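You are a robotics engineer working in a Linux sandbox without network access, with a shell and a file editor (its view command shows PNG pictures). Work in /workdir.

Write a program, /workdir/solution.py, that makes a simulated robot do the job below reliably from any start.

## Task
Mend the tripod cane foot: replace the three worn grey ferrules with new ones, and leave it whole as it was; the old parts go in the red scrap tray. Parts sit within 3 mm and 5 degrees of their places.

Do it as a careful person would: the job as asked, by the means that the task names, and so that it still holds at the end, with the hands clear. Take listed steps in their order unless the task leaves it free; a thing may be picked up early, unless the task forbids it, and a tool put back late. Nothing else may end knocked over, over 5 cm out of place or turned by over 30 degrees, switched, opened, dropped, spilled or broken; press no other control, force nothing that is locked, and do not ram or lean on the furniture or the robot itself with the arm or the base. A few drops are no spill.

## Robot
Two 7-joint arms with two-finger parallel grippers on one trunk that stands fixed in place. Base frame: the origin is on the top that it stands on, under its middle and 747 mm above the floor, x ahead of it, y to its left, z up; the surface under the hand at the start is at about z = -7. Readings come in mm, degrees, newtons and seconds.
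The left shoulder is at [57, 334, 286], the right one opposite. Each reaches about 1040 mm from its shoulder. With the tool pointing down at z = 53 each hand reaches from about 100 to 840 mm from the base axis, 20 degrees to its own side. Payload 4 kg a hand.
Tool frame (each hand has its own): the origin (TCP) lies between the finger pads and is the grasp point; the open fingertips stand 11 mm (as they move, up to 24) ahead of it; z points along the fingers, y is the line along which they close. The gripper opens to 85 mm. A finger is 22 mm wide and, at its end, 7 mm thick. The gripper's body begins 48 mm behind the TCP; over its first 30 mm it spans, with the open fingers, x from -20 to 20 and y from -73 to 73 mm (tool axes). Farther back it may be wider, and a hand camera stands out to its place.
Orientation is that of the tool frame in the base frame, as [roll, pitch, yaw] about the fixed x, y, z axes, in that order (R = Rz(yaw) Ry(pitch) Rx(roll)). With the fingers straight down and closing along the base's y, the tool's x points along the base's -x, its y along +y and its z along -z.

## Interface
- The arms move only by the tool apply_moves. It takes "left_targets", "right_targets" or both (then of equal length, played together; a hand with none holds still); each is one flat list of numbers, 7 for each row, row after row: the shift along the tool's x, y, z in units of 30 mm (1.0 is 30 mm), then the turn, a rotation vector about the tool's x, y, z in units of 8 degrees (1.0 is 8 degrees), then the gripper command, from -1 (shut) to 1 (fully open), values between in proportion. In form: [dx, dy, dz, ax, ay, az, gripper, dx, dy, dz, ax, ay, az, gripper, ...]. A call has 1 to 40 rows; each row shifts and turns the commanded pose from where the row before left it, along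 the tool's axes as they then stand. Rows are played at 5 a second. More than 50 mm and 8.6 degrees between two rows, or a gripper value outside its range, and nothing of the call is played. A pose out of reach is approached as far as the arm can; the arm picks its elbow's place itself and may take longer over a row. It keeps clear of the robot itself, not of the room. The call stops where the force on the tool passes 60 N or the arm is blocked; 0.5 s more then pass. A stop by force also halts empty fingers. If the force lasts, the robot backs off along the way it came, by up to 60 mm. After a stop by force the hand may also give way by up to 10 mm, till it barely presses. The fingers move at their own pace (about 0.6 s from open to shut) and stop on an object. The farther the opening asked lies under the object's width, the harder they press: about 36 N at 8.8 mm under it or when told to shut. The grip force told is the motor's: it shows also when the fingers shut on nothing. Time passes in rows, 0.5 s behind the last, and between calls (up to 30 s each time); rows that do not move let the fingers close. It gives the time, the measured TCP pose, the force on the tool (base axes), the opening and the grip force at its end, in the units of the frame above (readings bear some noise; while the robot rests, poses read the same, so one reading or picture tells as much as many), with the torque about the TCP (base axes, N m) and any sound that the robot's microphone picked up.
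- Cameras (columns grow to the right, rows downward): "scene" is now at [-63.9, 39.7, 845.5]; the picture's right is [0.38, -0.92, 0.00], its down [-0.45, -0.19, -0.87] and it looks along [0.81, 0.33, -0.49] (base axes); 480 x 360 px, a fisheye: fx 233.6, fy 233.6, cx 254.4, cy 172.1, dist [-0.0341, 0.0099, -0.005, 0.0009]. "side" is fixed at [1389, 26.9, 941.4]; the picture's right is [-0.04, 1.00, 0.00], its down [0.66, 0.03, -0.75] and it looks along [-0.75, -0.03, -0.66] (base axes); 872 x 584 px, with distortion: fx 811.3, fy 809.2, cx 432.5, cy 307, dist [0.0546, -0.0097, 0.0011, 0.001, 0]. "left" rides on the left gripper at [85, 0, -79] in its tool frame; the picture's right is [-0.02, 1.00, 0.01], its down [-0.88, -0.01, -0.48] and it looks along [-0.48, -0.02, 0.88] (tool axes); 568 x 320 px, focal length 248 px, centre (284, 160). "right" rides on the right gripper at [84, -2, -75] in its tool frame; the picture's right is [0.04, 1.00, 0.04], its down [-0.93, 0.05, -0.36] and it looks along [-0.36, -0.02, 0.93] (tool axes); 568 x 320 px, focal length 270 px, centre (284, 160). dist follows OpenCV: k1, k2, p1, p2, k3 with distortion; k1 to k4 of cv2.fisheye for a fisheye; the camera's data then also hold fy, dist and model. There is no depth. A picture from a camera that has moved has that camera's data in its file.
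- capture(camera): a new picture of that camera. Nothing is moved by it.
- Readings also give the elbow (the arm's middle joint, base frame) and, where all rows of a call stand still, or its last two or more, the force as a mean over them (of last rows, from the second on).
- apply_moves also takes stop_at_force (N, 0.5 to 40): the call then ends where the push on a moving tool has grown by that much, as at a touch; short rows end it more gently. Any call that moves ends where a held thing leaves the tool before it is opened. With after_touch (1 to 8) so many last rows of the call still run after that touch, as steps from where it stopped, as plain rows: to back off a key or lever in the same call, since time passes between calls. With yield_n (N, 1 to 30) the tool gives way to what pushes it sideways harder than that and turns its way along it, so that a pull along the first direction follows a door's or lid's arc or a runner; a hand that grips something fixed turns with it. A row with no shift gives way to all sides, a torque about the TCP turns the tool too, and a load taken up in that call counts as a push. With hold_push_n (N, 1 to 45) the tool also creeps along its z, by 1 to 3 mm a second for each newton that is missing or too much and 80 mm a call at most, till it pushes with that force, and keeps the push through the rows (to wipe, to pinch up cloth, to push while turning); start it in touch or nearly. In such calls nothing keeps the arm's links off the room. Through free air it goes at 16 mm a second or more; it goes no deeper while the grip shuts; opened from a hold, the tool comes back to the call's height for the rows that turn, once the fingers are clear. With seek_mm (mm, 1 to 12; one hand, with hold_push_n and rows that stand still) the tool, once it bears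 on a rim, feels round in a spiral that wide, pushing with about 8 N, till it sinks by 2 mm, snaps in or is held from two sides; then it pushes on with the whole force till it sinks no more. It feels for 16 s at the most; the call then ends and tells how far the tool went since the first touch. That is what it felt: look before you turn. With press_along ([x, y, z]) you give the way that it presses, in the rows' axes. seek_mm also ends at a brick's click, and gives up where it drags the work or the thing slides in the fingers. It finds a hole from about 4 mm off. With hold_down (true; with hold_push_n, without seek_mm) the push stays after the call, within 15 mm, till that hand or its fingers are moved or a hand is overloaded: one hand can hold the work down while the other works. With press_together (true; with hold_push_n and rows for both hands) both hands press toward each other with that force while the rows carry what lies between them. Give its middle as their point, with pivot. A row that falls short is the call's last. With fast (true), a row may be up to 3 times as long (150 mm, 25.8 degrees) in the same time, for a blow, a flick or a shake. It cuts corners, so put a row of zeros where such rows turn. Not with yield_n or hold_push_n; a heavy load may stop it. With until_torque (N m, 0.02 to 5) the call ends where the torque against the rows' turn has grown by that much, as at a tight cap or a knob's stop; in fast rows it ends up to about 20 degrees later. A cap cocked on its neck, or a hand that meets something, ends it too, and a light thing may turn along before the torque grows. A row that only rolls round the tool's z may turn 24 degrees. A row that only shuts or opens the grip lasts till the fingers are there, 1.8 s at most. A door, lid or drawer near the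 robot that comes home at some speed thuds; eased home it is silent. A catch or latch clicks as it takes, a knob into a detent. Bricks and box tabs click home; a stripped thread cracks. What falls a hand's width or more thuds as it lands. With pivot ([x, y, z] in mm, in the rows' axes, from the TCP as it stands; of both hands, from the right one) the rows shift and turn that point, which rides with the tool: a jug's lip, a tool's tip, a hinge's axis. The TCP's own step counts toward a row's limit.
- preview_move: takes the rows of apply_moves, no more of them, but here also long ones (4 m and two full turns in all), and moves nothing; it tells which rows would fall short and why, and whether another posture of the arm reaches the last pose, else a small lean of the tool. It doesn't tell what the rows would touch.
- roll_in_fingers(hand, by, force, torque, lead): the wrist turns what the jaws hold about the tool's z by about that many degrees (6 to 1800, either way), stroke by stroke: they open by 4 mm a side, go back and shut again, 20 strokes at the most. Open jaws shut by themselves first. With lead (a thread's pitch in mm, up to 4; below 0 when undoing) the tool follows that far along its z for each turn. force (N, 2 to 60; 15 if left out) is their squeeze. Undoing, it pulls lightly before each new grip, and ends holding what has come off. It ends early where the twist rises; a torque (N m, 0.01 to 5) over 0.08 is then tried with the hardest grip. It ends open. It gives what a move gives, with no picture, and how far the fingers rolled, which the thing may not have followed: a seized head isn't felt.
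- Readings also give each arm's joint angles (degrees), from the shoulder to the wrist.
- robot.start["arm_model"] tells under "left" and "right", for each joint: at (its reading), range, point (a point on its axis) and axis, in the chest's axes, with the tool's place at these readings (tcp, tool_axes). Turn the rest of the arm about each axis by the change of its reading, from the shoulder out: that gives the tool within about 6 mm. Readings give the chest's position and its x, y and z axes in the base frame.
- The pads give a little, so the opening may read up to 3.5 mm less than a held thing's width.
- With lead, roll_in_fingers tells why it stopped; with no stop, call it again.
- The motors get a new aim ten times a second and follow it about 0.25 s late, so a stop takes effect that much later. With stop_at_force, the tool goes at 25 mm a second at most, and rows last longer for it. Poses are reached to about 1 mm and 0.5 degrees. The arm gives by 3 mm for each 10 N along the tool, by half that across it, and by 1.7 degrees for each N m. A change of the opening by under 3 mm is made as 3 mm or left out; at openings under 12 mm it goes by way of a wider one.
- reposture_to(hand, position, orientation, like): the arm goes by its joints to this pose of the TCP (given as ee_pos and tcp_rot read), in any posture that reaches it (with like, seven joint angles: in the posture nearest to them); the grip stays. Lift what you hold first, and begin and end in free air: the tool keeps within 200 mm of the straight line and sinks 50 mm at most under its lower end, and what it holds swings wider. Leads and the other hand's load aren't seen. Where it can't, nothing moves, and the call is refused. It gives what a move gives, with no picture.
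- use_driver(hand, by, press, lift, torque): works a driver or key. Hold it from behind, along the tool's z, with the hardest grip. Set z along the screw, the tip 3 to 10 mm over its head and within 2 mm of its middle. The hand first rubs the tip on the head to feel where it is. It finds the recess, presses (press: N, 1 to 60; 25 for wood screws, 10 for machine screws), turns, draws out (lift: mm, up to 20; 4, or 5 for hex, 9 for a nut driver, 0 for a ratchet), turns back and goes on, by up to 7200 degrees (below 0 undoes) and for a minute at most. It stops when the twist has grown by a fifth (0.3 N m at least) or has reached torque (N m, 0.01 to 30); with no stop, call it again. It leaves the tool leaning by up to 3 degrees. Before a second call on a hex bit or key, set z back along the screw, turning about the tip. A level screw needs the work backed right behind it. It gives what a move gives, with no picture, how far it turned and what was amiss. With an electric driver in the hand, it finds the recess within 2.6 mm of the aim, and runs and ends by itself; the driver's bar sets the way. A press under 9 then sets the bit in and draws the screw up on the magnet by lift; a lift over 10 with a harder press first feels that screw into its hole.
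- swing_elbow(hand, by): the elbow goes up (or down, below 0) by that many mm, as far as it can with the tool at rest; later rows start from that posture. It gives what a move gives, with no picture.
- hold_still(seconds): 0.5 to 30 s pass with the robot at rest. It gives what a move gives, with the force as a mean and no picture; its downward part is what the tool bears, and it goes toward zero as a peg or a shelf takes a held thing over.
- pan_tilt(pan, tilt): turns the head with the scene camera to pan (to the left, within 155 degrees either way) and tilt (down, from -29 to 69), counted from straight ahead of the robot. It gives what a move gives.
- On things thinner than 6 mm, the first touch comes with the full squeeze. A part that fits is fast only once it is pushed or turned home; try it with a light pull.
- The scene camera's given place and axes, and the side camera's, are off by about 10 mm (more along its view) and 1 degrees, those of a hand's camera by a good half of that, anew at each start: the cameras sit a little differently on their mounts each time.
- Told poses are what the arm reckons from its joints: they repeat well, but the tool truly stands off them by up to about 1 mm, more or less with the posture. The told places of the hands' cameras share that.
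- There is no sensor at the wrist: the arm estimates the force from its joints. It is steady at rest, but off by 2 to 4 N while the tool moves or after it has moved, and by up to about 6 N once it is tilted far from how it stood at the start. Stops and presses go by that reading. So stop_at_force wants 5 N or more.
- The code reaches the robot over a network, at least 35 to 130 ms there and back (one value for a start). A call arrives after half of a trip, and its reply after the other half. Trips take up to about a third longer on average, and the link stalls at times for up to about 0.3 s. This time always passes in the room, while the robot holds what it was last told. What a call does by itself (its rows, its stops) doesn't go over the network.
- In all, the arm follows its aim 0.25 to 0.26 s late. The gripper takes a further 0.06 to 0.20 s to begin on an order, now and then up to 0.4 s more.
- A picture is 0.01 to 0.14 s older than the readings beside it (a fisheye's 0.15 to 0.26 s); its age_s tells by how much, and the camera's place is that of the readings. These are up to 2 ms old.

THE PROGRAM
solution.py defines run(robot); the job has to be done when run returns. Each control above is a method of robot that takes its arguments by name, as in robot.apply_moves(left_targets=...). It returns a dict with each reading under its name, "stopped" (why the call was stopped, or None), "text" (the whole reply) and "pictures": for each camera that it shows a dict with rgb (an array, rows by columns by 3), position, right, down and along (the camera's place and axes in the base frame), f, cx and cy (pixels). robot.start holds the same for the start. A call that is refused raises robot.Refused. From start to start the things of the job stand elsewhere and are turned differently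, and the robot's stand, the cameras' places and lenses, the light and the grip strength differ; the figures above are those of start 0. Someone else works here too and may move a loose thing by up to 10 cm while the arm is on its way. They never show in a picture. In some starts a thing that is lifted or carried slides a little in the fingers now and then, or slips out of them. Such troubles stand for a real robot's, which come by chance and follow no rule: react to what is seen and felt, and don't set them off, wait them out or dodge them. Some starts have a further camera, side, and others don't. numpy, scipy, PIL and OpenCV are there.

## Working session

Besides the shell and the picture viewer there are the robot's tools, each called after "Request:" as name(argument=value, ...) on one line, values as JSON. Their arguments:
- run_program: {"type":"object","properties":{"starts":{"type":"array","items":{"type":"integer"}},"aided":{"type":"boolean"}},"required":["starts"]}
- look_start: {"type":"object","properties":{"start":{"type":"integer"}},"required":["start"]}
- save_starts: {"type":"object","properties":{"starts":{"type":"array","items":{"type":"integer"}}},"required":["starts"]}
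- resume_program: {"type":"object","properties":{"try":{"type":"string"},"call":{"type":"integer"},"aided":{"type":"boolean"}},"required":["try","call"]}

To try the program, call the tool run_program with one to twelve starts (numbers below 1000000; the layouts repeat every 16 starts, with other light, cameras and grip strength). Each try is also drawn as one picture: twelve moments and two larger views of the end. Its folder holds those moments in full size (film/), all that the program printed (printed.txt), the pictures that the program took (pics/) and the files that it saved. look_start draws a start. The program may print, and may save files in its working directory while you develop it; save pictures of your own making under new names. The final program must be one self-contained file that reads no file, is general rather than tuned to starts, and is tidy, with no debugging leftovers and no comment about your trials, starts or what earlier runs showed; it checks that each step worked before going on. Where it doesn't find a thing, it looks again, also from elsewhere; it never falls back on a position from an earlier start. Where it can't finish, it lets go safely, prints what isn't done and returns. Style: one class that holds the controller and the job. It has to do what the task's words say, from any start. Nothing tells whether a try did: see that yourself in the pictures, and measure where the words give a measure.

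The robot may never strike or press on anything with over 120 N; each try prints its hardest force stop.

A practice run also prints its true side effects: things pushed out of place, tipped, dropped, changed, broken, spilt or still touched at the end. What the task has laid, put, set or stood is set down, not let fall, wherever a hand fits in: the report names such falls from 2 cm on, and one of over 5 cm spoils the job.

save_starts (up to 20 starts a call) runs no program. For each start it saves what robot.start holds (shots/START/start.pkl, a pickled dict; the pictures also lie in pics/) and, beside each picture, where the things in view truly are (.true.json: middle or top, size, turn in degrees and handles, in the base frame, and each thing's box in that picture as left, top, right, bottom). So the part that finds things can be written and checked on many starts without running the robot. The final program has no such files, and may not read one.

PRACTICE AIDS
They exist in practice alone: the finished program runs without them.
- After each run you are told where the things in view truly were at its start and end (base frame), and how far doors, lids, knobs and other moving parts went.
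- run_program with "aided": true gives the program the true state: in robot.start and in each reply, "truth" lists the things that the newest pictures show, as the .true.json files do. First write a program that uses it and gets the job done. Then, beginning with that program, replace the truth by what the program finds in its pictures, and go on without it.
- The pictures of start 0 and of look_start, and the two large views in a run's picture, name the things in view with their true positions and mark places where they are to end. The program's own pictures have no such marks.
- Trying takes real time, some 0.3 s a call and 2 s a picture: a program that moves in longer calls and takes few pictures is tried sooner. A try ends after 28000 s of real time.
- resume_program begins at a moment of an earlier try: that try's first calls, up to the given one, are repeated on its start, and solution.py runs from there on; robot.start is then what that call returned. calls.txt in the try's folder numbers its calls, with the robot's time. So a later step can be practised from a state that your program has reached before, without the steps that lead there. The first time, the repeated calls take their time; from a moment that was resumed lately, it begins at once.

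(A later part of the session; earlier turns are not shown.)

View /workdir/m0.png

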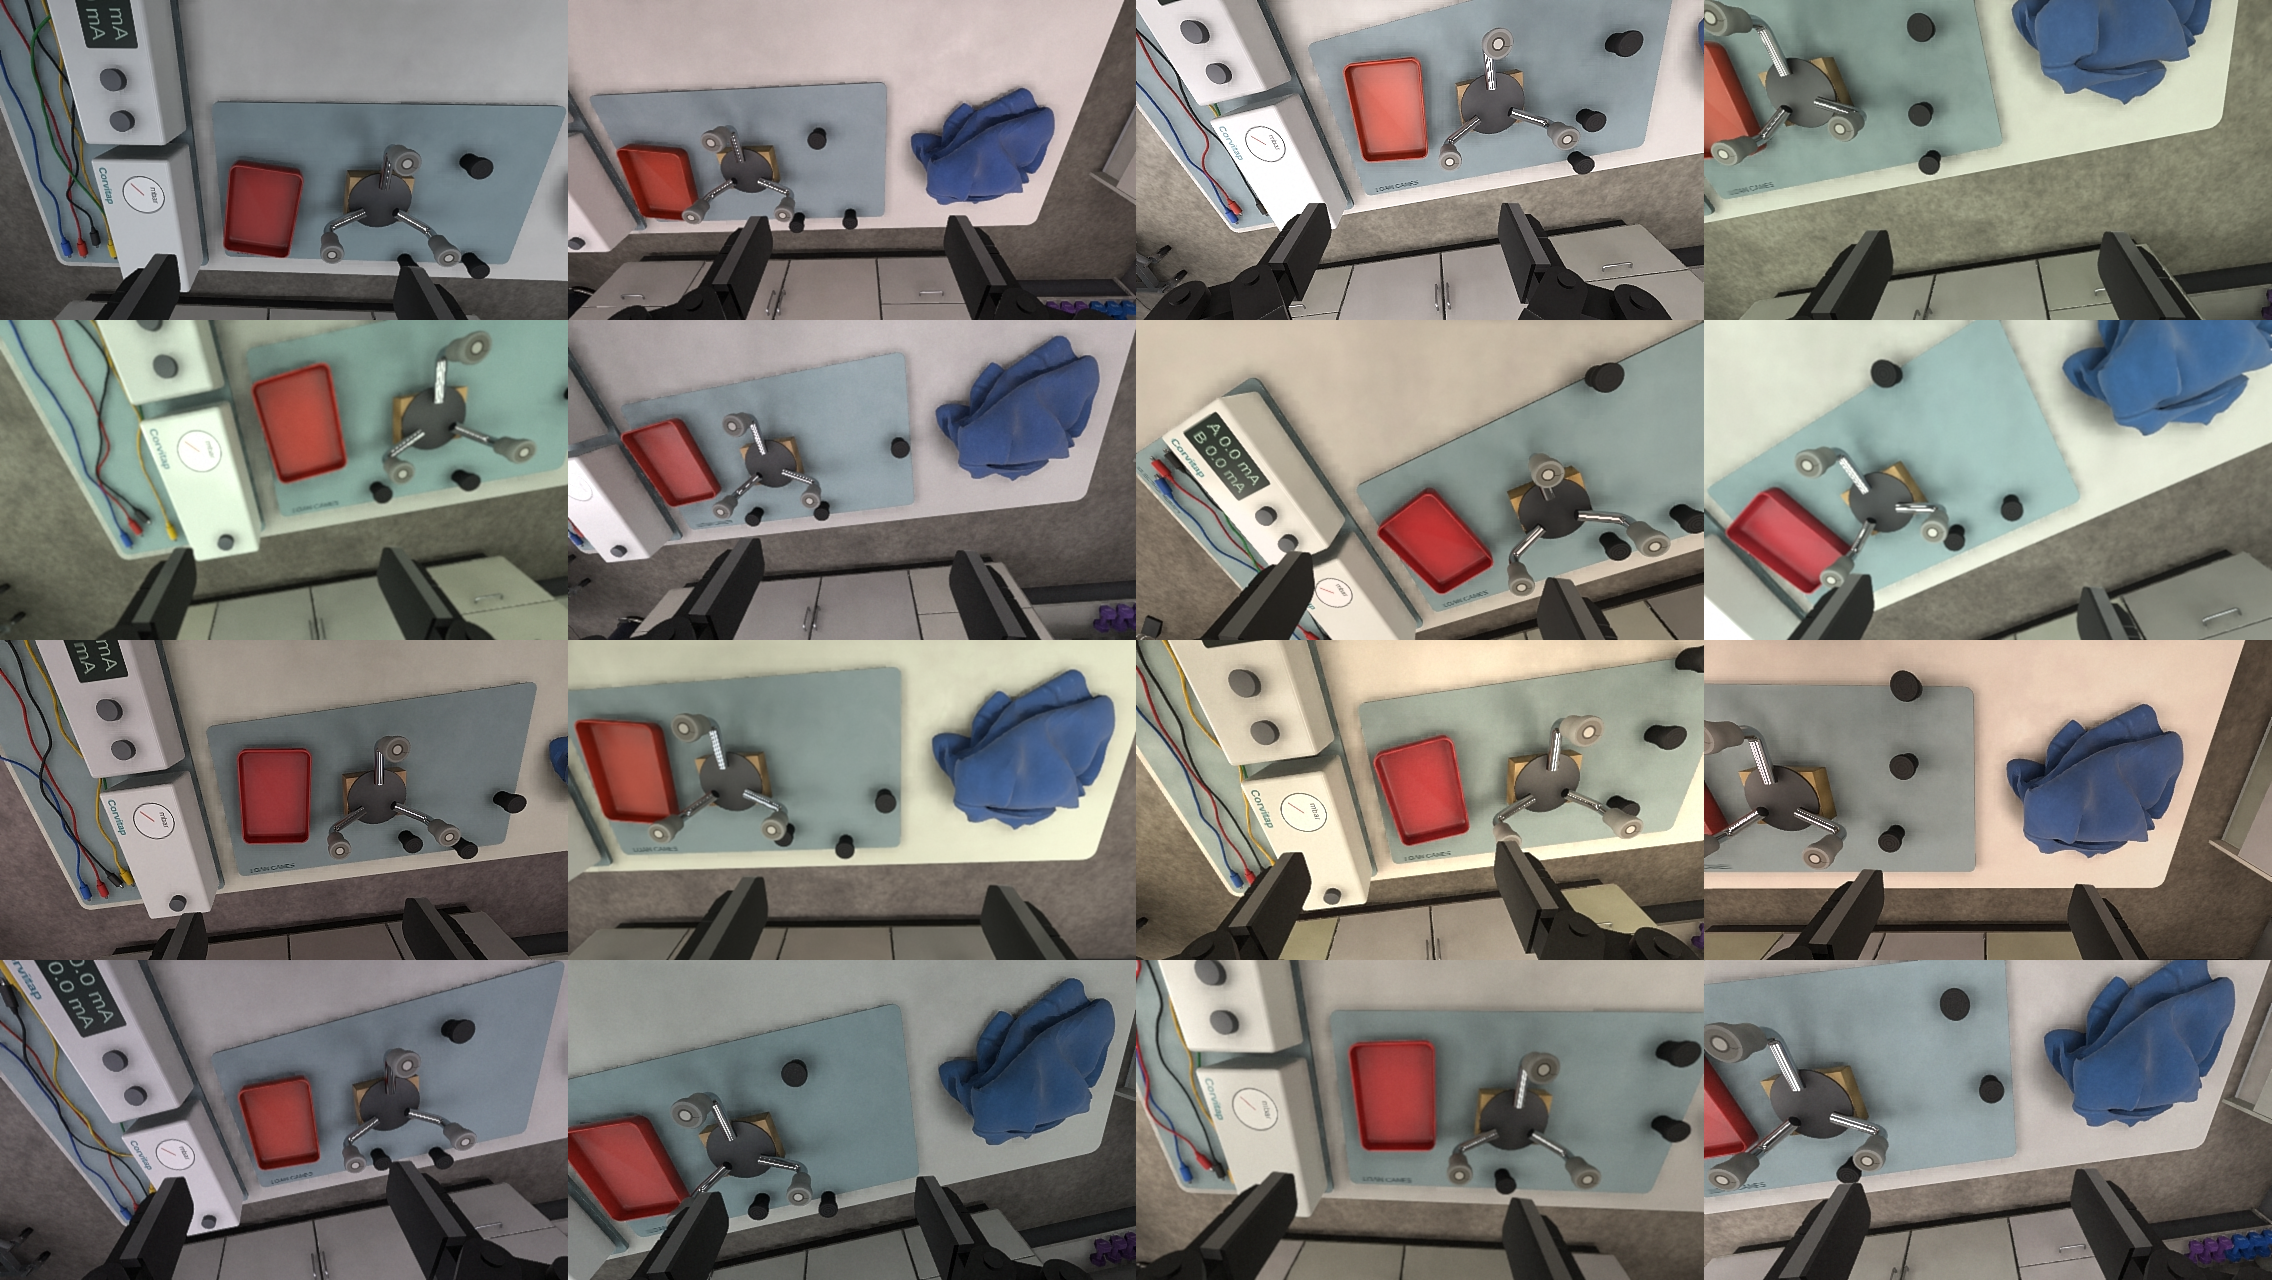

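View /workdir/m1.png

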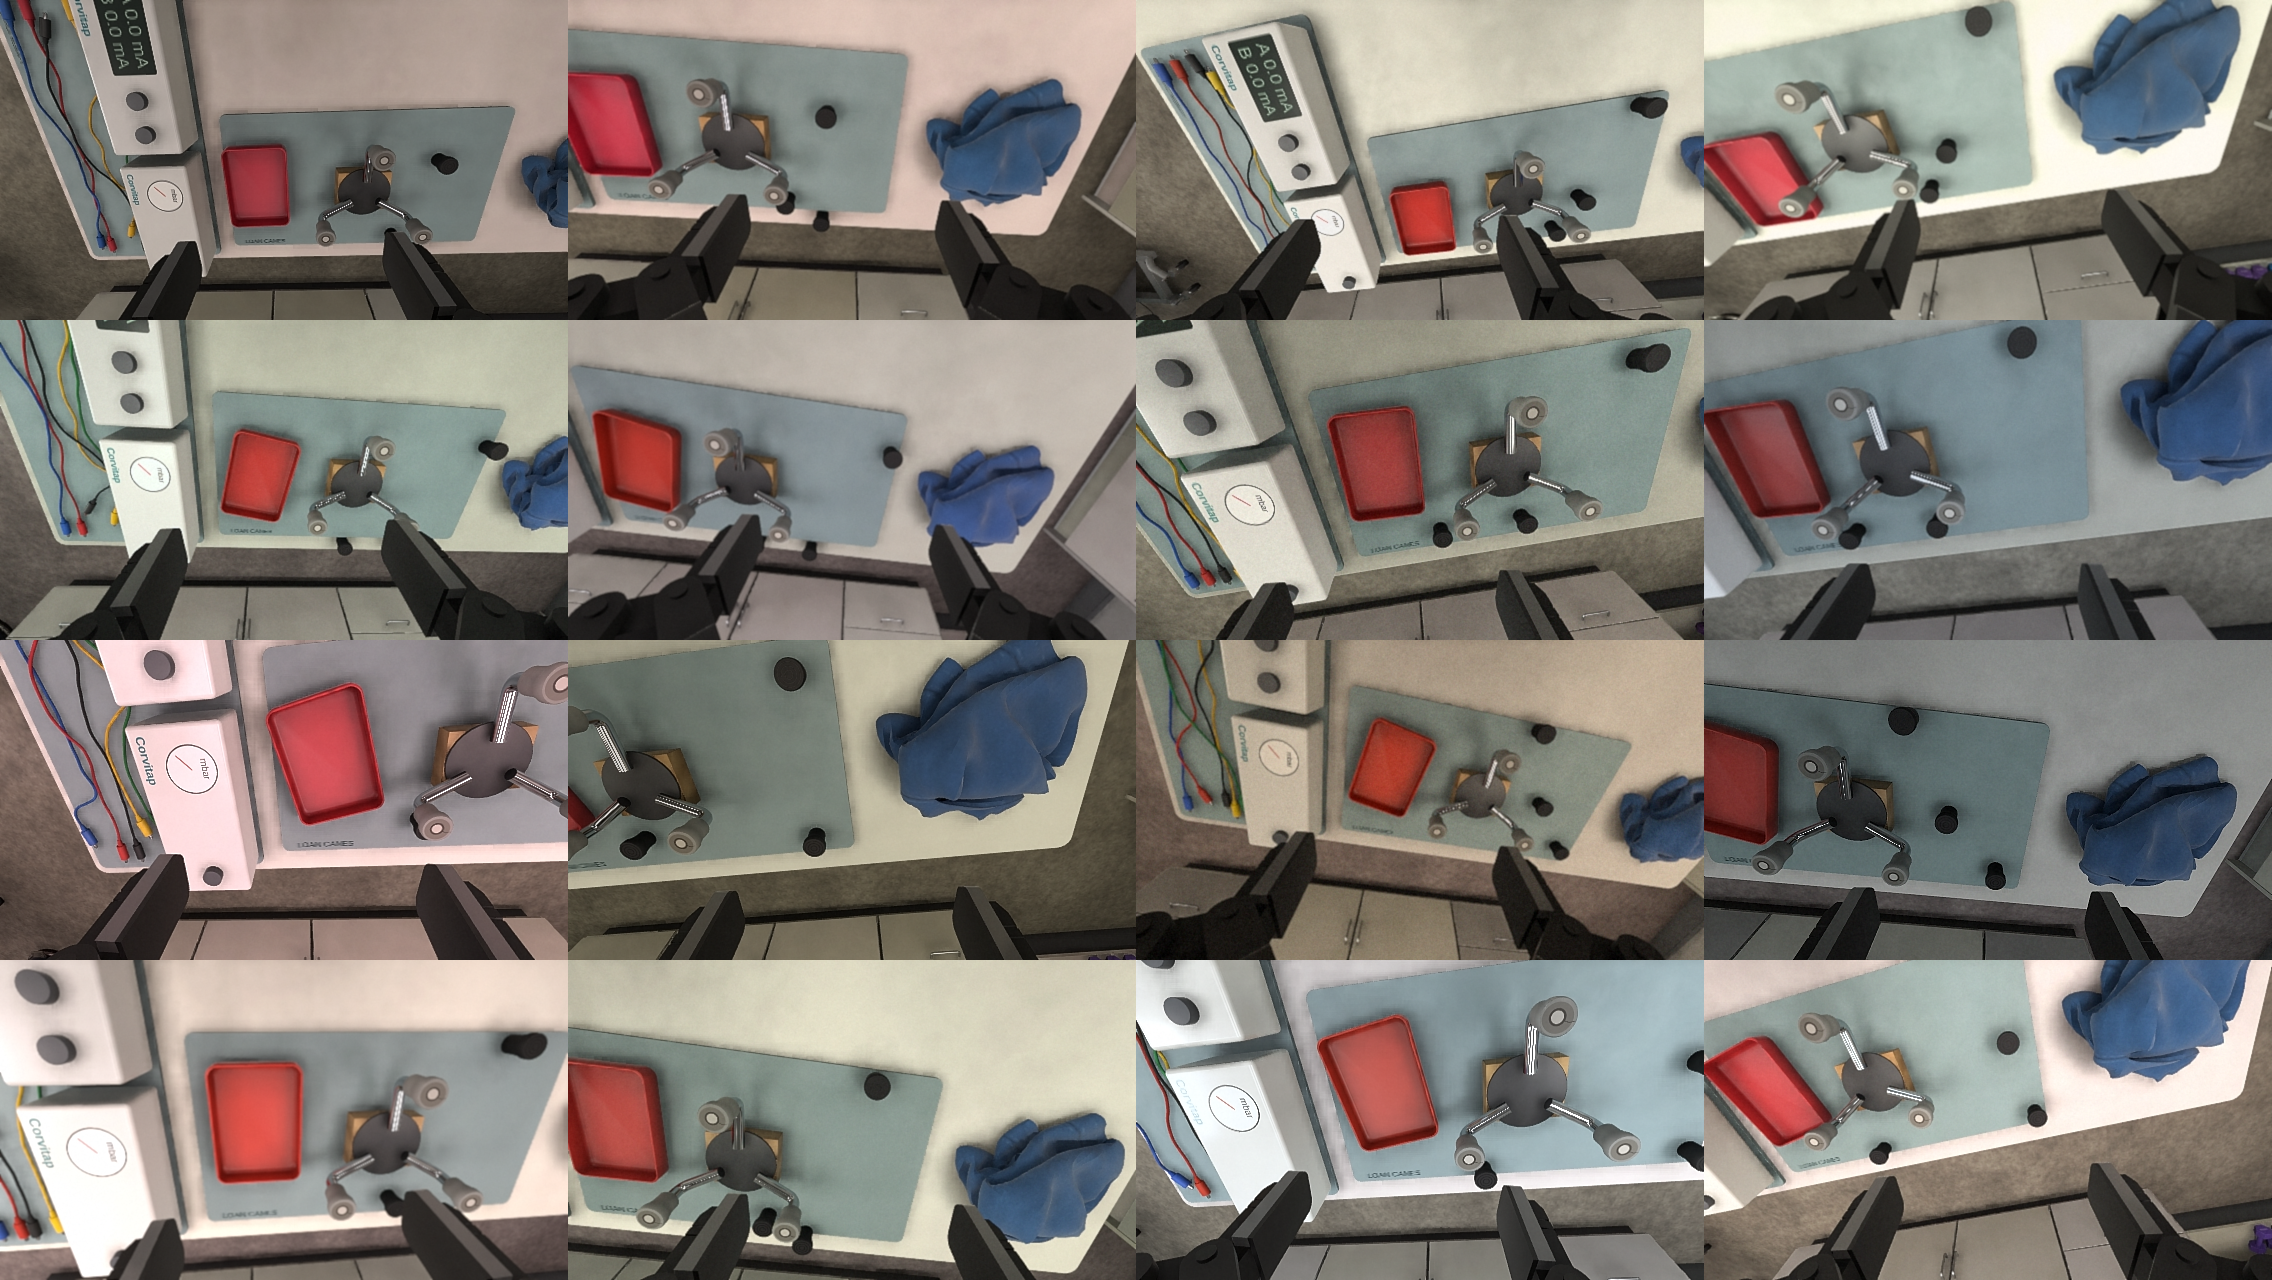

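View /workdir/m2.png

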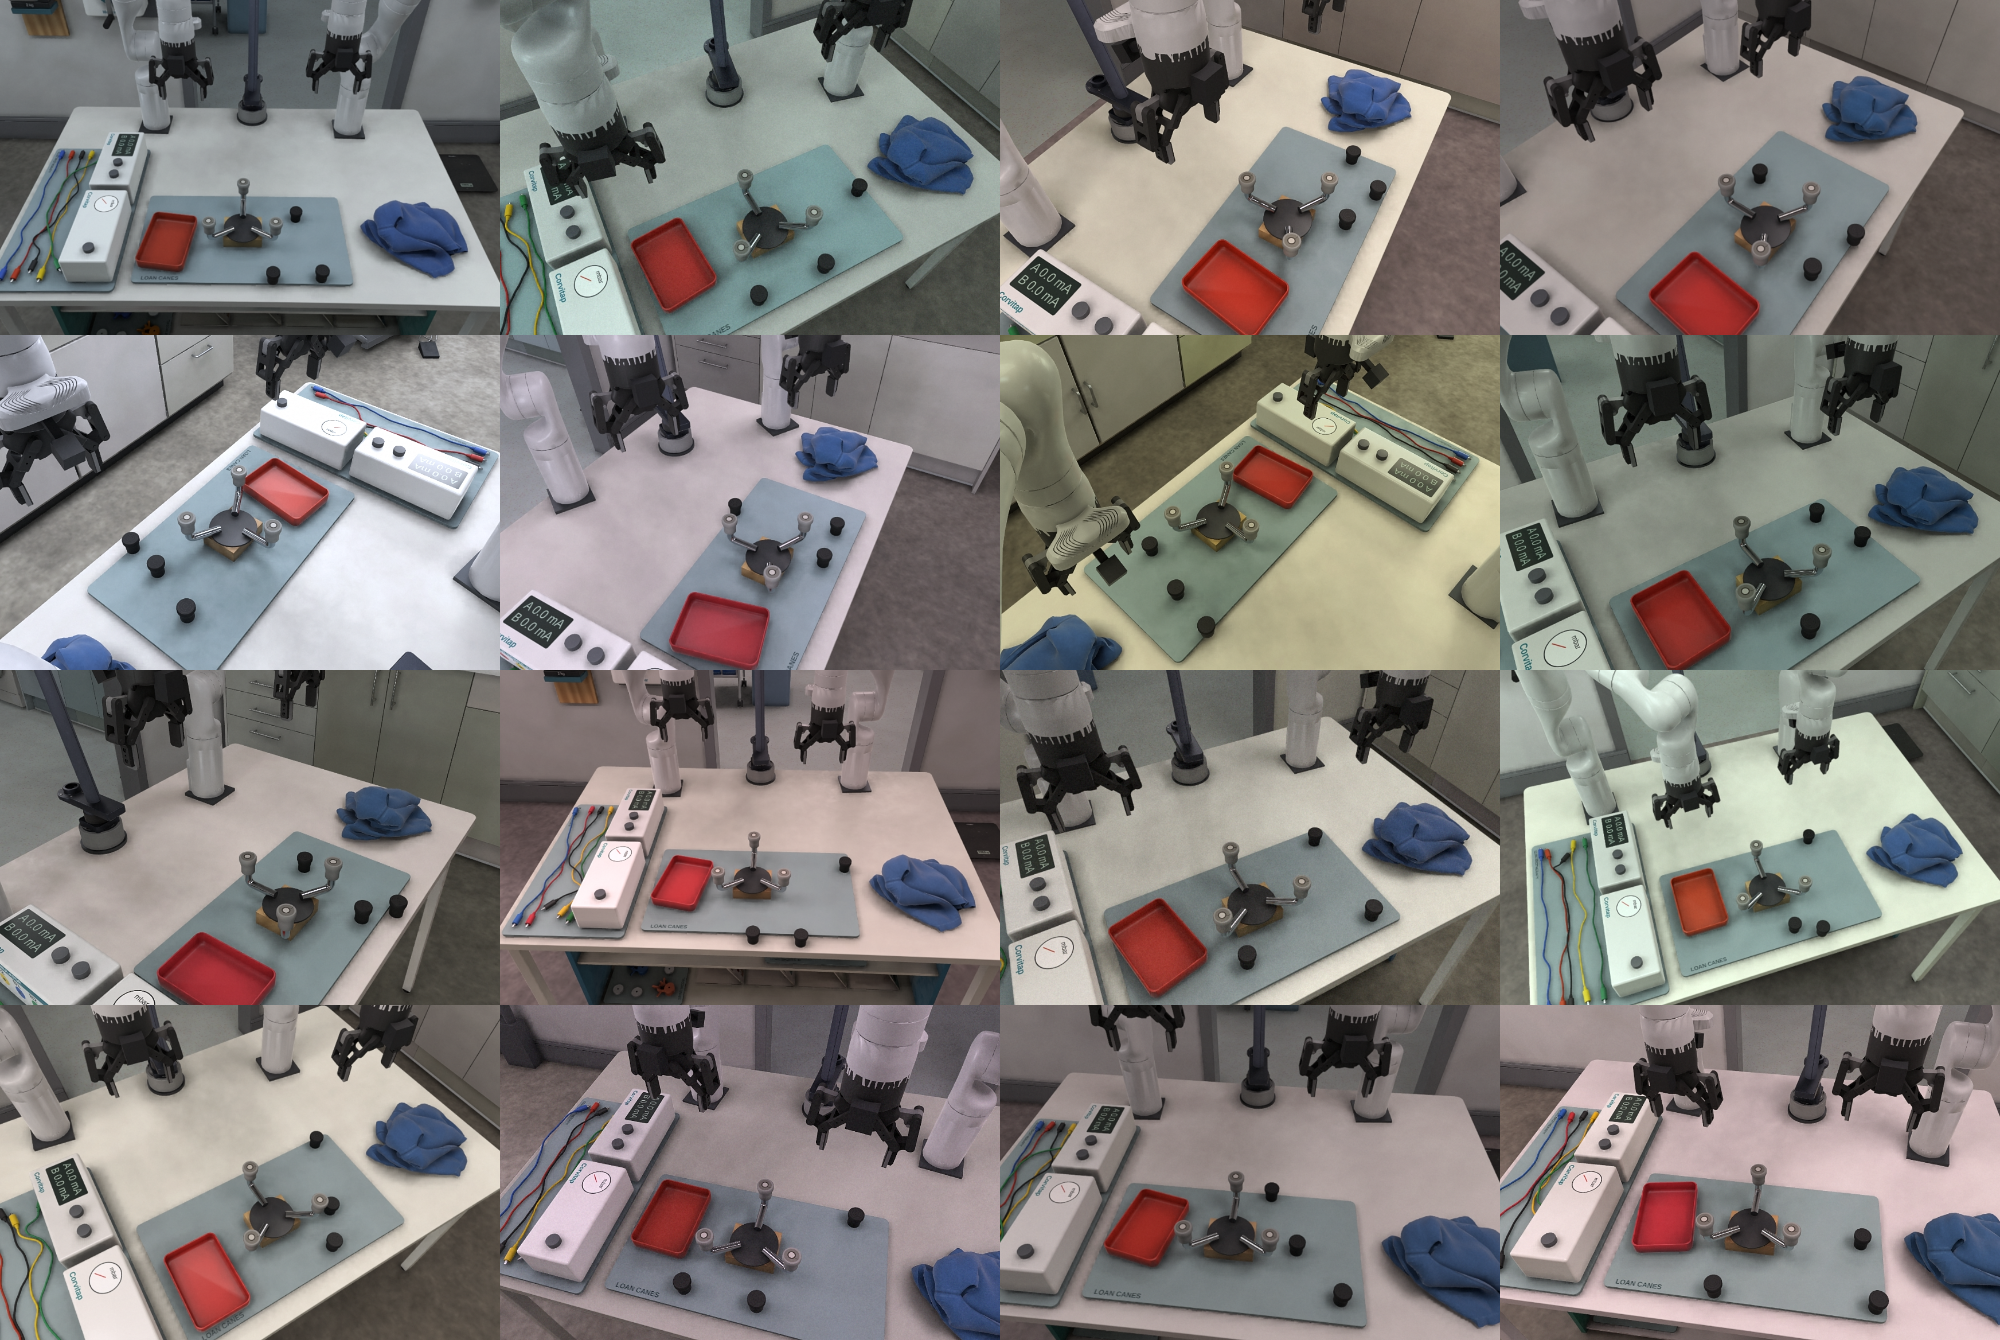

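```bash
cd /workdir; python3 -c "
import cv2, numpy as np, json
ims=[]
for s in (8,14,15,4):
    T=json.load(open(f'shots/{s}/pics/000_side.true.json'))['things']
    b=[t for t in T if t['name']=='tripod cane foot'][0]['box']
    cx,cy=(b[0]+b[2])//2,(b[1]+b[3])//2
    im=cv2.imread(f'shots/{s}/pics/000_side.png')[cy-90:cy+90,cx-120:cx+140]
    ims.append(cv2.resize(im,None,fx=3.2,fy=3.2,interpolation=cv2.INTER_CUBIC))
cv2.imwrite('m0.png',np.vstack([np.hstack(ims[:2]),np.hstack(ims[2:])]))
"
python3 - <<'E'
import pickle, numpy as np
from scipy.spatial.transform import Rotation as R
for s in range(16):
    d=pickle.load(open(f'/workdir/shots/{s}/start.pkl','rb'))
    o=[]
    for h in ('left','right'):
        Rm=R.from_euler('xyz',d[h+'_tcp_rot'],degrees=True).as_matrix(); p=d['pictures'][h]
        o+= [np.round(Rm.T@(p['position']-d[h+'_ee_pos']),1), np.round(Rm.T@p['along'],2), p['f']]
    print(s,*o, d['left_joint angles'], d['right_joint angles'])
E
```

```text
0 [ 86.2  -0.2 -78.9] [-0.48 -0.02  0.88] 248.5 [ 84.2  -2.1 -74.3] [-0.36 -0.02  0.93] 269.8 [-35.2, 26.2, -83.4, 86.0, 25.9, 90.7, 132.9] [1.1, 16.6, -33.1, 81.6, 9.0, 84.4, 146.0]
1 [ 80.9   0.5 -75.9] [-0.46 -0.03  0.89] 242.0 [ 80.1  -3.8 -71.7] [-0.41  0.05  0.91] 247.2 [10.5, 4.4, -23.8, 87.4, 1.8, 88.6, 145.8] [-35.2, 30.6, -74.3, 80.7, 29.4, 90.0, 143.3]
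2 [ 79.7  -4.2 -72.8] [-0.39 -0.04  0.92] 275.3 [ 82.   -4.3 -72. ] [-0.36  0.01  0.93] 256.7 [-11.7, 16.2, -46.5, 82.2, 11.7, 86.5, 145.7] [-11.1, 13.2, -41.2, 83.6, 8.7, 86.4, 149.8]
3 [ 82.6   6.3 -78. ] [-0.43  0.05  0.9 ] 257.3 [ 82.    1.  -74.8] [-0.48 -0.01  0.88] 260.3 [3.1, 17.7, -30.0, 88.7, 9.1, 76.1, 145.9] [-4.2, 17.3, -40.3, 80.8, 11.1, 85.9, 144.4]
4 [ 78.3   2.6 -76.9] [-0.41 -0.02  0.91] 267.0 [ 81.6   1.7 -77.3] [-0.47 -0.03  0.88] 252.5 [-34.5, 34.8, -80.4, 79.7, 34.3, 93.0, 138.2] [2.2, 19.9, -36.9, 79.1, 11.9, 84.8, 141.5]
5 [ 85.7  -3.1 -75.4] [-0.36 -0.02  0.93] 278.7 [ 79.9   4.5 -73.2] [-0.41 -0.06  0.91] 286.2 [-1.8, 19.2, -39.2, 84.0, 12.1, 81.1, 142.3] [-10.3, 14.2, -41.1, 86.9, 9.4, 82.4, 148.9]
6 [ 81.3  -3.2 -78.2] [-0.36  0.05  0.93] 245.8 [ 80.8   3.2 -76.4] [-0.45  0.01  0.89] 245.0 [-18.8, 25.9, -48.0, 85.3, 19.9, 77.3, 149.5] [-31.0, 30.7, -67.6, 84.7, 28.4, 83.4, 142.9]
7 [ 84.6   0.7 -76.1] [-0.46  0.06  0.88] 252.0 [ 74.5   3.8 -72.4] [-0.42 -0.01  0.91] 268.7 [2.3, 18.5, -31.1, 90.7, 9.7, 73.7, 145.2] [-11.3, 14.0, -41.2, 89.3, 9.3, 80.1, 149.4]
8 [ 78.8  -0.6 -77.2] [-0.44  0.02  0.9 ] 266.2 [ 78.1   3.1 -74.1] [-0.37 -0.02  0.93] 242.2 [-11.4, 12.3, -39.5, 88.0, 8.0, 82.4, 151.5] [14.6, 8.0, -23.9, 87.7, 3.2, 85.1, 141.5]
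9 [ 79.6  -3.9 -77.1] [-0.46  0.03  0.88] 233.6 [ 75.5  -4.7 -75. ] [-0.44  0.04  0.9 ] 251.2 [-0.9, 19.7, -38.8, 84.1, 12.3, 80.5, 141.8] [-21.6, 15.9, -56.6, 81.8, 13.2, 89.3, 145.9]
10 [ 83.6   2.6 -74.4] [-0.43 -0.02  0.9 ] 265.8 [ 81.6  -5.  -71.4] [-0.44 -0.05  0.89] 282.0 [-26.3, 24.9, -53.5, 87.3, 20.2, 78.0, 151.0] [-30.5, 30.2, -67.5, 83.0, 27.8, 85.1, 143.5]
11 [ 83.1  -4.1 -78.8] [-0.36  0.04  0.93] 267.4 [ 75.7  -2.  -72.9] [-0.37  0.06  0.93] 259.3 [-16.8, 21.0, -54.6, 93.0, 17.6, 75.1, 139.3] [6.0, 21.0, -31.0, 87.6, 11.0, 74.4, 141.7]
12 [ 79.9  -3.  -76.6] [-0.49 -0.    0.87] 252.4 [ 76.9   5.5 -77.3] [-0.4  -0.04  0.92] 229.6 [-38.5, 21.9, -60.9, 90.1, 19.4, 79.4, 155.8] [22.3, 11.4, -19.2, 88.0, 3.7, 81.2, 138.5]
13 [ 84.2   3.6 -73.9] [-0.41 -0.06  0.91] 281.6 [ 83.4   5.4 -73.3] [-0.42  0.05  0.91] 255.3 [4.4, 19.3, -32.3, 83.5, 10.3, 80.2, 143.0] [-1.4, 16.6, -34.1, 87.8, 9.4, 78.6, 146.5]
14 [ 85.4  -2.7 -76.2] [-0.43  0.01  0.9 ] 277.7 [ 78.2  -4.7 -72.6] [-0.46  0.07  0.89] 252.0 [-0.8, 20.2, -39.3, 84.2, 12.8, 80.1, 141.1] [-24.4, 16.0, -59.9, 80.5, 13.8, 91.2, 145.8]
15 [ 81.5  -1.5 -77.2] [-0.45 -0.03  0.89] 247.5 [ 78.3   5.3 -76.2] [-0.42 -0.03  0.91] 262.5 [-3.4, 14.5, -34.2, 85.8, 8.0, 82.2, 149.1] [-2.7, 20.9, -39.7, 91.1, 13.8, 73.0, 140.8]
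```

View /workdir/m0.png

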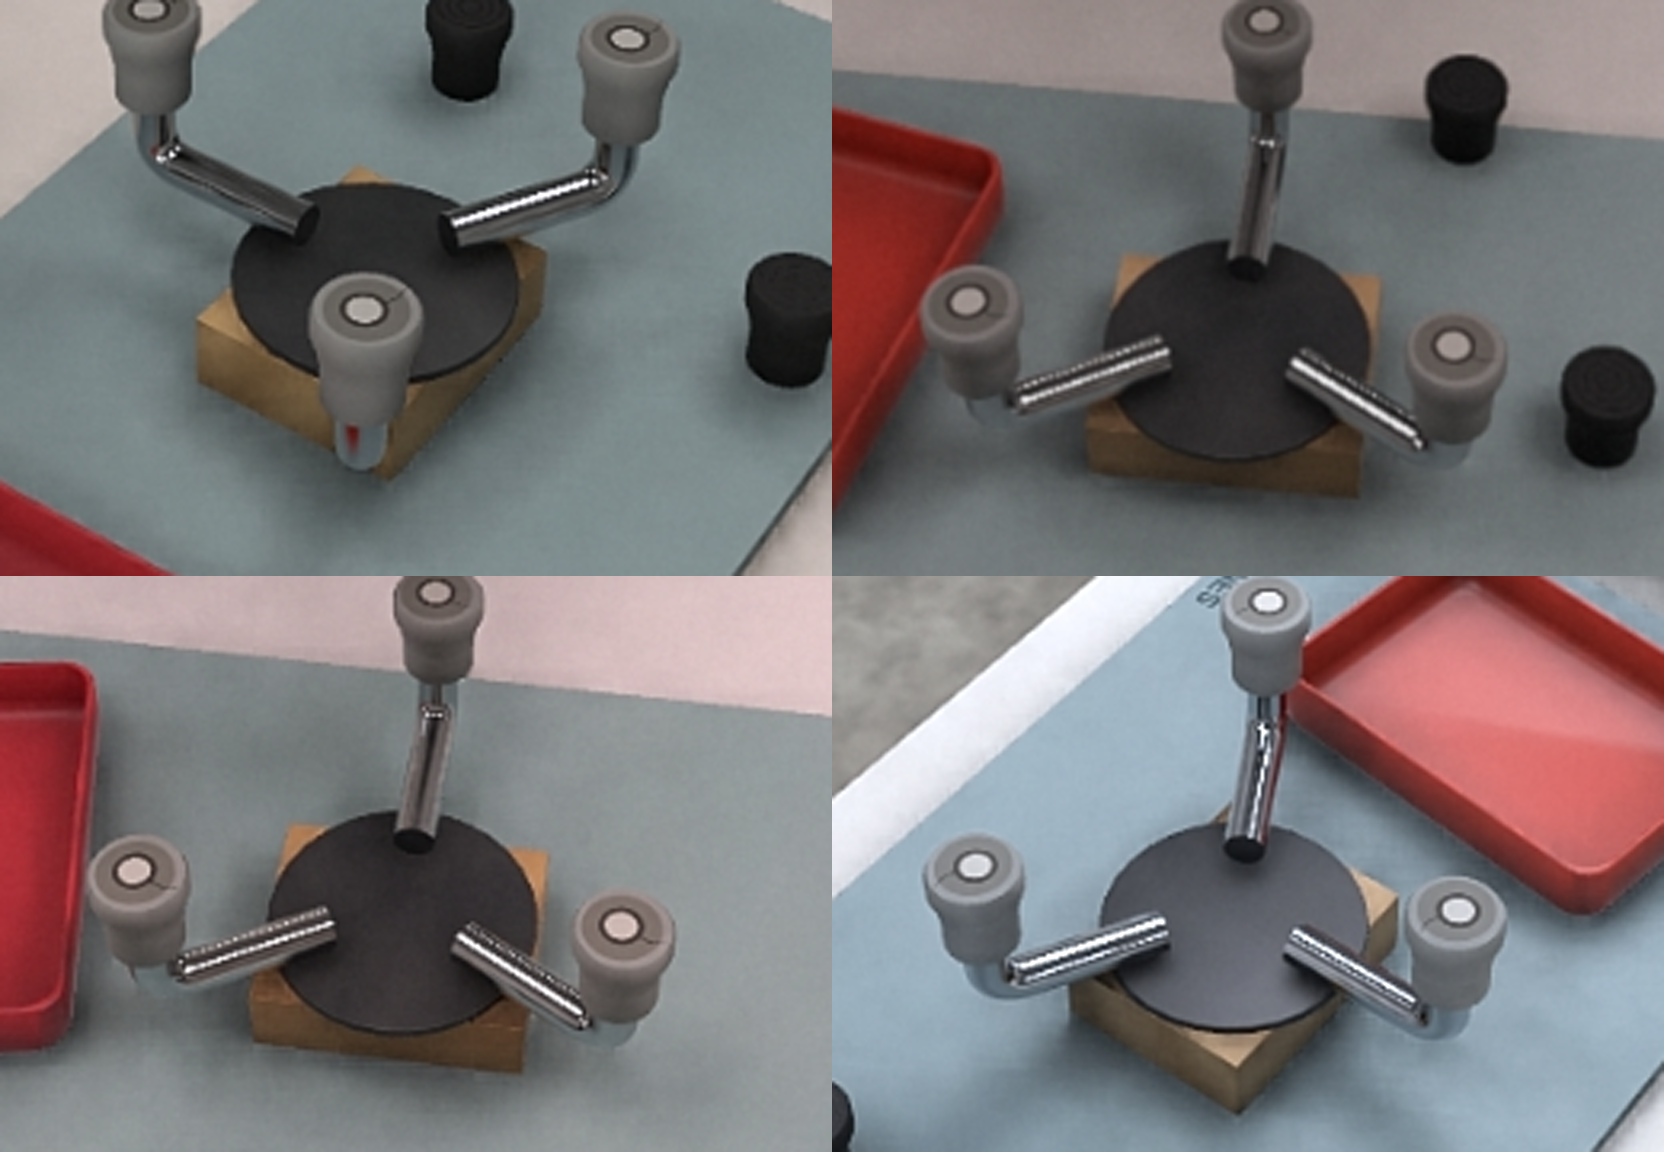

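```bash
cd /workdir; cat > lib.py <<'E'
import numpy as np, cv2, pickle, time
from scipy.spatial.transform import Rotation as Rot
DOWN=np.diag([-1.,1,-1])
def down(yaw): return Rot.from_euler('z',yaw,degrees=True).as_matrix()@DOWN
class C:
    def __init__(s,robot):
        s.r=robot; s.last=robot.start; s.truth=robot.start.get('truth')
        s.grip={h:(1.0 if robot.start[h+'_gripper_force']<3 and robot.start[h+'_grip_width']>80 else (-1.0 if robot.start[h+'_gripper_force']>3 else robot.start[h+'_grip_width']/42.5-1)) for h in('left','right')}; s.n=0
    def pose(s,h): return np.array(s.last[h+'_ee_pos'],float),Rot.from_euler('xyz',s.last[h+'_tcp_rot'],degrees=True).as_matrix()
    def take(s,o):
        s.last=o
        if o.get('truth'): s.truth=o['truth']
        return o
    def say(s,h,tag=''):
        o=s.last
        extra=[l for l in o['text'].split('\n') if not l.startswith(('left_','right_','clock','chest','head'))]
        print(tag,h,'t',o['clock'],o[h+'_ee_pos'],o[h+'_tcp_rot'],'F',o[h+'_contact_force'],'T',o[h+'_ft_torque'],'w',o[h+'_grip_width'],o[h+'_gripper_force'],'stop',o['stopped'],extra)
    def rows(s,h,p=None,R=None,step=40,turn=8,n=1):
        p0,R0=s.pose(h)
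        p=p0 if p is None else np.array(p,float); R=R0 if R is None else R
        rv=Rot.from_matrix(R0.T@R).as_rotvec()
        n=int(max(n,np.ceil(np.linalg.norm(p-p0)/step),np.ceil(np.degrees(np.linalg.norm(rv))/turn)))
        rows=[]
        for i in range(n):
            Ri=R0@Rot.from_rotvec(rv*i/n).as_matrix()
            rows+=list(Ri.T@(p-p0)/n/30)+list(np.degrees(rv)/n/8)+[s.grip[h]]
        return [float(x) for x in rows]
    def go(s,h,p=None,R=None,w=None,step=40,turn=8,n=1,tag='go',still=0,**kw):
        if w is not None: s.grip[h]=float(np.clip(w/42.5-1,-1,1))
        rows=s.rows(h,p,R,step,turn,n)+[0,0,0,0,0,0,s.grip[h]]*still
        s.take(s.r.apply_moves(**{h+'_targets':rows},**kw)); s.say(h,tag); return s.last
    def by(s,h,d,**kw): return s.go(h,s.pose(h)[0]+d,**kw)
    def cap(s,cam,name=None):
        o=s.r.capture(camera=cam)
        if o.get('truth'): s.truth=o['truth']
        pic=o['pictures'][cam]; s.n+=1
        pickle.dump(dict(pic=pic,truth=o.get('truth'),last={k:v for k,v in s.last.items() if k!='pictures'}),open(f'cap_{s.n:03d}_{cam}_{name or ""}.pkl','wb'))
        return pic
    def things(s,name): return [t for t in s.truth if t['name']==name]
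    def show(s):
        for t in s.truth:
            if any(k in t['name'] for k in('ferrule','tripod')): print('    ',{k:v for k,v in t.items() if k not in('box','size')})
E
cat > e1.py <<'E'
def run(robot):
    c=C(robot); c.show()
    W=sorted([np.array(t['centre']) for t in c.things('worn grey ferrule')],key=lambda p:p[1])
    p=W[0]; h='right'
    o=c.go(h,p+[0,0,120],down(0)); print(o.keys(), list(o['pictures'])); print(o['text'])
    c.cap(h)
    c.go(h,p+[0,0,55],down(0),w=60); c.cap(h)
    c.go(h,p+[0,0,8],down(0),step=15); c.cap(h); c.cap('side')
    c.go(h,w=0,n=1); c.cap(h); c.cap('side'); c.show()
    for i in range(5):
        c.by(h,[0,0,2],still=2,tag='pull'); c.cap('side'); c.show()
    c.by(h,[0,0,-10],step=3)
    c.go(h,w=60); c.by(h,[0,0,60]); c.cap('side'); c.show()
E
cat lib.py e1.py > solution.py
```

```text
(no output)
```

Request:
run_program(starts=[14], aided=true)

```text
start 14: the program ran to its end; ended at 18 s after 24 calls; force stops 0; side effects: none; picture: runs/002_start14/film.png
truly, at the start (base frame, mm): new black ferrule middle [672.0, 157.0, 22.0], turned -28.0 degrees; new black ferrule middle [563.0, 81.0, 22.0], turned 160.0 degrees; new black ferrule middle [416.0, 32.0, 22.0], turned -126.0 degrees; worn grey ferrule middle [586.0, -142.0, 92.0], turned 85.0 degrees; worn grey ferrule middle [601.0, 22.0, 92.0], turned 85.0 degrees; worn grey ferrule middle [452.0, -47.0, 92.0], turned 85.0 degrees; scrap top [515.0, -234.0, 8.0], turned -108.0 degrees; tripod cane foot middle [523.0, -54.0, 53.0], turned 85.0 degrees; cane repair board middle [547.0, -56.0, 14.0], turned 85.0 degrees; red scrap tray middle [515.0, -234.0, 19.0], turned -108.0 degrees; blue shorts middle [578.0, 383.0, 26.0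], its own corners (two of the hem, then the upper outer ends) [[628.0, 370.0, -5.0], [632.0, 489.0, -5.0], [526.0, 512.0, -1.0], [487.0, 366.0, -3.0]], the middle of its top edge [567.0, 463.0, -5.0], 19% lying open; muscle stimulator middle [289.0, -398.0, 52.0], turned -5.0 degrees; suction unit middle [548.0, -422.0, 52.0], turned -5.0 degrees
truly, at the end (base frame, mm): new black ferrule middle [672.0, 157.0, 22.0], turned -28.0 degrees; new black ferrule middle [563.0, 81.0, 22.0], turned 160.0 degrees; new black ferrule middle [416.0, 32.0, 22.0], turned -126.0 degrees; worn grey ferrule middle [587.0, -142.0, 92.0], turned 85.0 degrees; worn grey ferrule middle [601.0, 21.0, 92.0], turned 85.0 degrees; worn grey ferrule middle [452.0, -49.0, 92.0], turned 85.0 degrees; scrap top [515.0, -234.0, 8.0], turned -108.0 degrees; tripod cane foot middle [523.0, -55.0, 53.0], turned 85.0 degrees; cane repair board middle [547.0, -56.0, 14.0], turned 85.0 degrees; red scrap tray middle [515.0, -234.0, 19.0], turned -108.0 degrees; suction unit middle [548.0, -422.0, 52.0], turned -5.0 degrees; muscle stimulator middle [289.0, -398.0, 52.0], turned -5.0 degrees; blue shorts middle [578.0, 383.0, 26.0], its own corners (two of the hem, then the upper outer ends) [[628.0, 370.0, -5.0], [632.0, 489.0, -5.0], [526.0, 512.0, -1.0], [487.0, 366.0, -3.0]], the middle of its top edge [567.0, 463.0, -5.0], 19% lying open; green plug middle [621.0, -530.0, 11.0], turned -85.0 degrees; electrotherapy board middle [410.0, -500.0, -1.0], turned -5.0 degrees
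54.0, 55.0], 'yaw': 85.0, 'tilt': 1, 'foot_top_z': [6.0, 105.0]}
pull right t 13.9 [586.1, -141.2, 108.6] [-179.2, 0.4, 179.9] F [-2.4, 1.1, -9.3] T [-0.62, -0.33, 0.26] w 33.5 80.8 stop None ["right joints allow a turn about the tool's z of: [360.0, -50.0]"]
     {'name': 'new black ferrule', 'centre': [672.0, 157.0, 22.0], 'yaw': -28.0, 'tilt': 0, 'foot_top_z': [4.0, 41.0]}
     {'name': 'new black ferrule', 'centre': [563.0, 81.0, 22.0], 'yaw': 160.0, 'tilt': 0, 'foot_top_z': [4.0, 41.0]}
     {'name': 'new black ferrule', 'centre': [416.0, 32.0, 22.0], 'yaw': -126.0, 'tilt': 0, 'foot_top_z': [4.0, 41.0]}
     {'name': 'worn grey ferrule', 'centre': [586.0, -141.0, 100.0], 'yaw': 85.0, 'tilt': 1, 'foot_top_z': [81.0, 119.0]}
     {'name': 'worn grey ferrule', 'centre': [600.0, 22.0, 97.0], 'yaw': 85.0, 'tilt': 1, 'foot_top_z': [78.0, 116.0]}
     {'name': 'worn grey ferrule', 'centre': [452.0, -47.0, 97.0], 'yaw': 85.0, 'tilt': 1, 'foot_top_z': [78.0, 116.0]}
     {'name': 'tripod cane foot', 'centre': [523.0, -54.0, 58.0], 'yaw': 85.0, 'tilt': 1, 'foot_top_z': [8.0, 108.0]}
go right t 15.5 [587.0, -142.4, 101.3] [-180.0, 0.0, 179.7] F [1.6, -0.9, 1.4] T [-0.15, 0.15, 0.15] w 33.5 81.1 stop None ["right joints allow a turn about the tool's z of: [360.0, -50.0]"]
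go right t 16.7 [585.9, -141.6, 100.7] [180.0, 0.0, -179.9] F [0.9, 0.0, 0.2] T [-0.14, 0.19, -0.01] w 60.0 0.0 stop None ["right joints allow a turn about the tool's z of: [360.0, -50.0]"]
go right t 17.8 [585.8, -142.1, 160.6] [180.0, 0.0, -179.9] F [0.8, -1.2, 0.1] T [0.14, 0.25, -0.02] w 60.0 0.0 stop None ["right joints allow a turn about the tool's z of: [360.0, -50.0]"]
     {'name': 'new black ferrule', 'centre': [672.0, 157.0, 22.0], 'yaw': -28.0, 'tilt': 0, 'foot_top_z': [4.0, 41.0]}
     {'name': 'new black ferrule', 'centre': [563.0, 81.0, 22.0], 'yaw': 160.0, 'tilt': 0, 'foot_top_z': [4.0, 41.0]}
     {'name': 'new black ferrule', 'centre': [416.0, 32.0, 22.0], 'yaw': -126.0, 'tilt': 0, 'foot_top_z': [4.0, 41.0]}
     {'name': 'worn grey ferrule', 'centre': [587.0, -142.0, 92.0], 'yaw': 85.0, 'tilt': 0, 'foot_top_z': [74.0, 111.0]}
     {'name': 'worn grey ferrule', 'centre': [601.0, 21.0, 92.0], 'yaw': 85.0, 'tilt': 0, 'foot_top_z': [74.0, 111.0]}
     {'name': 'worn grey ferrule', 'centre': [452.0, -49.0, 92.0], 'yaw': 85.0, 'tilt': 0, 'foot_top_z': [74.0, 111.0]}
     {'name': 'tripod cane foot', 'centre': [523.0, -55.0, 53.0], 'yaw': 85.0, 'tilt': 0, 'foot_top_z': [6.0, 100.0]}
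```

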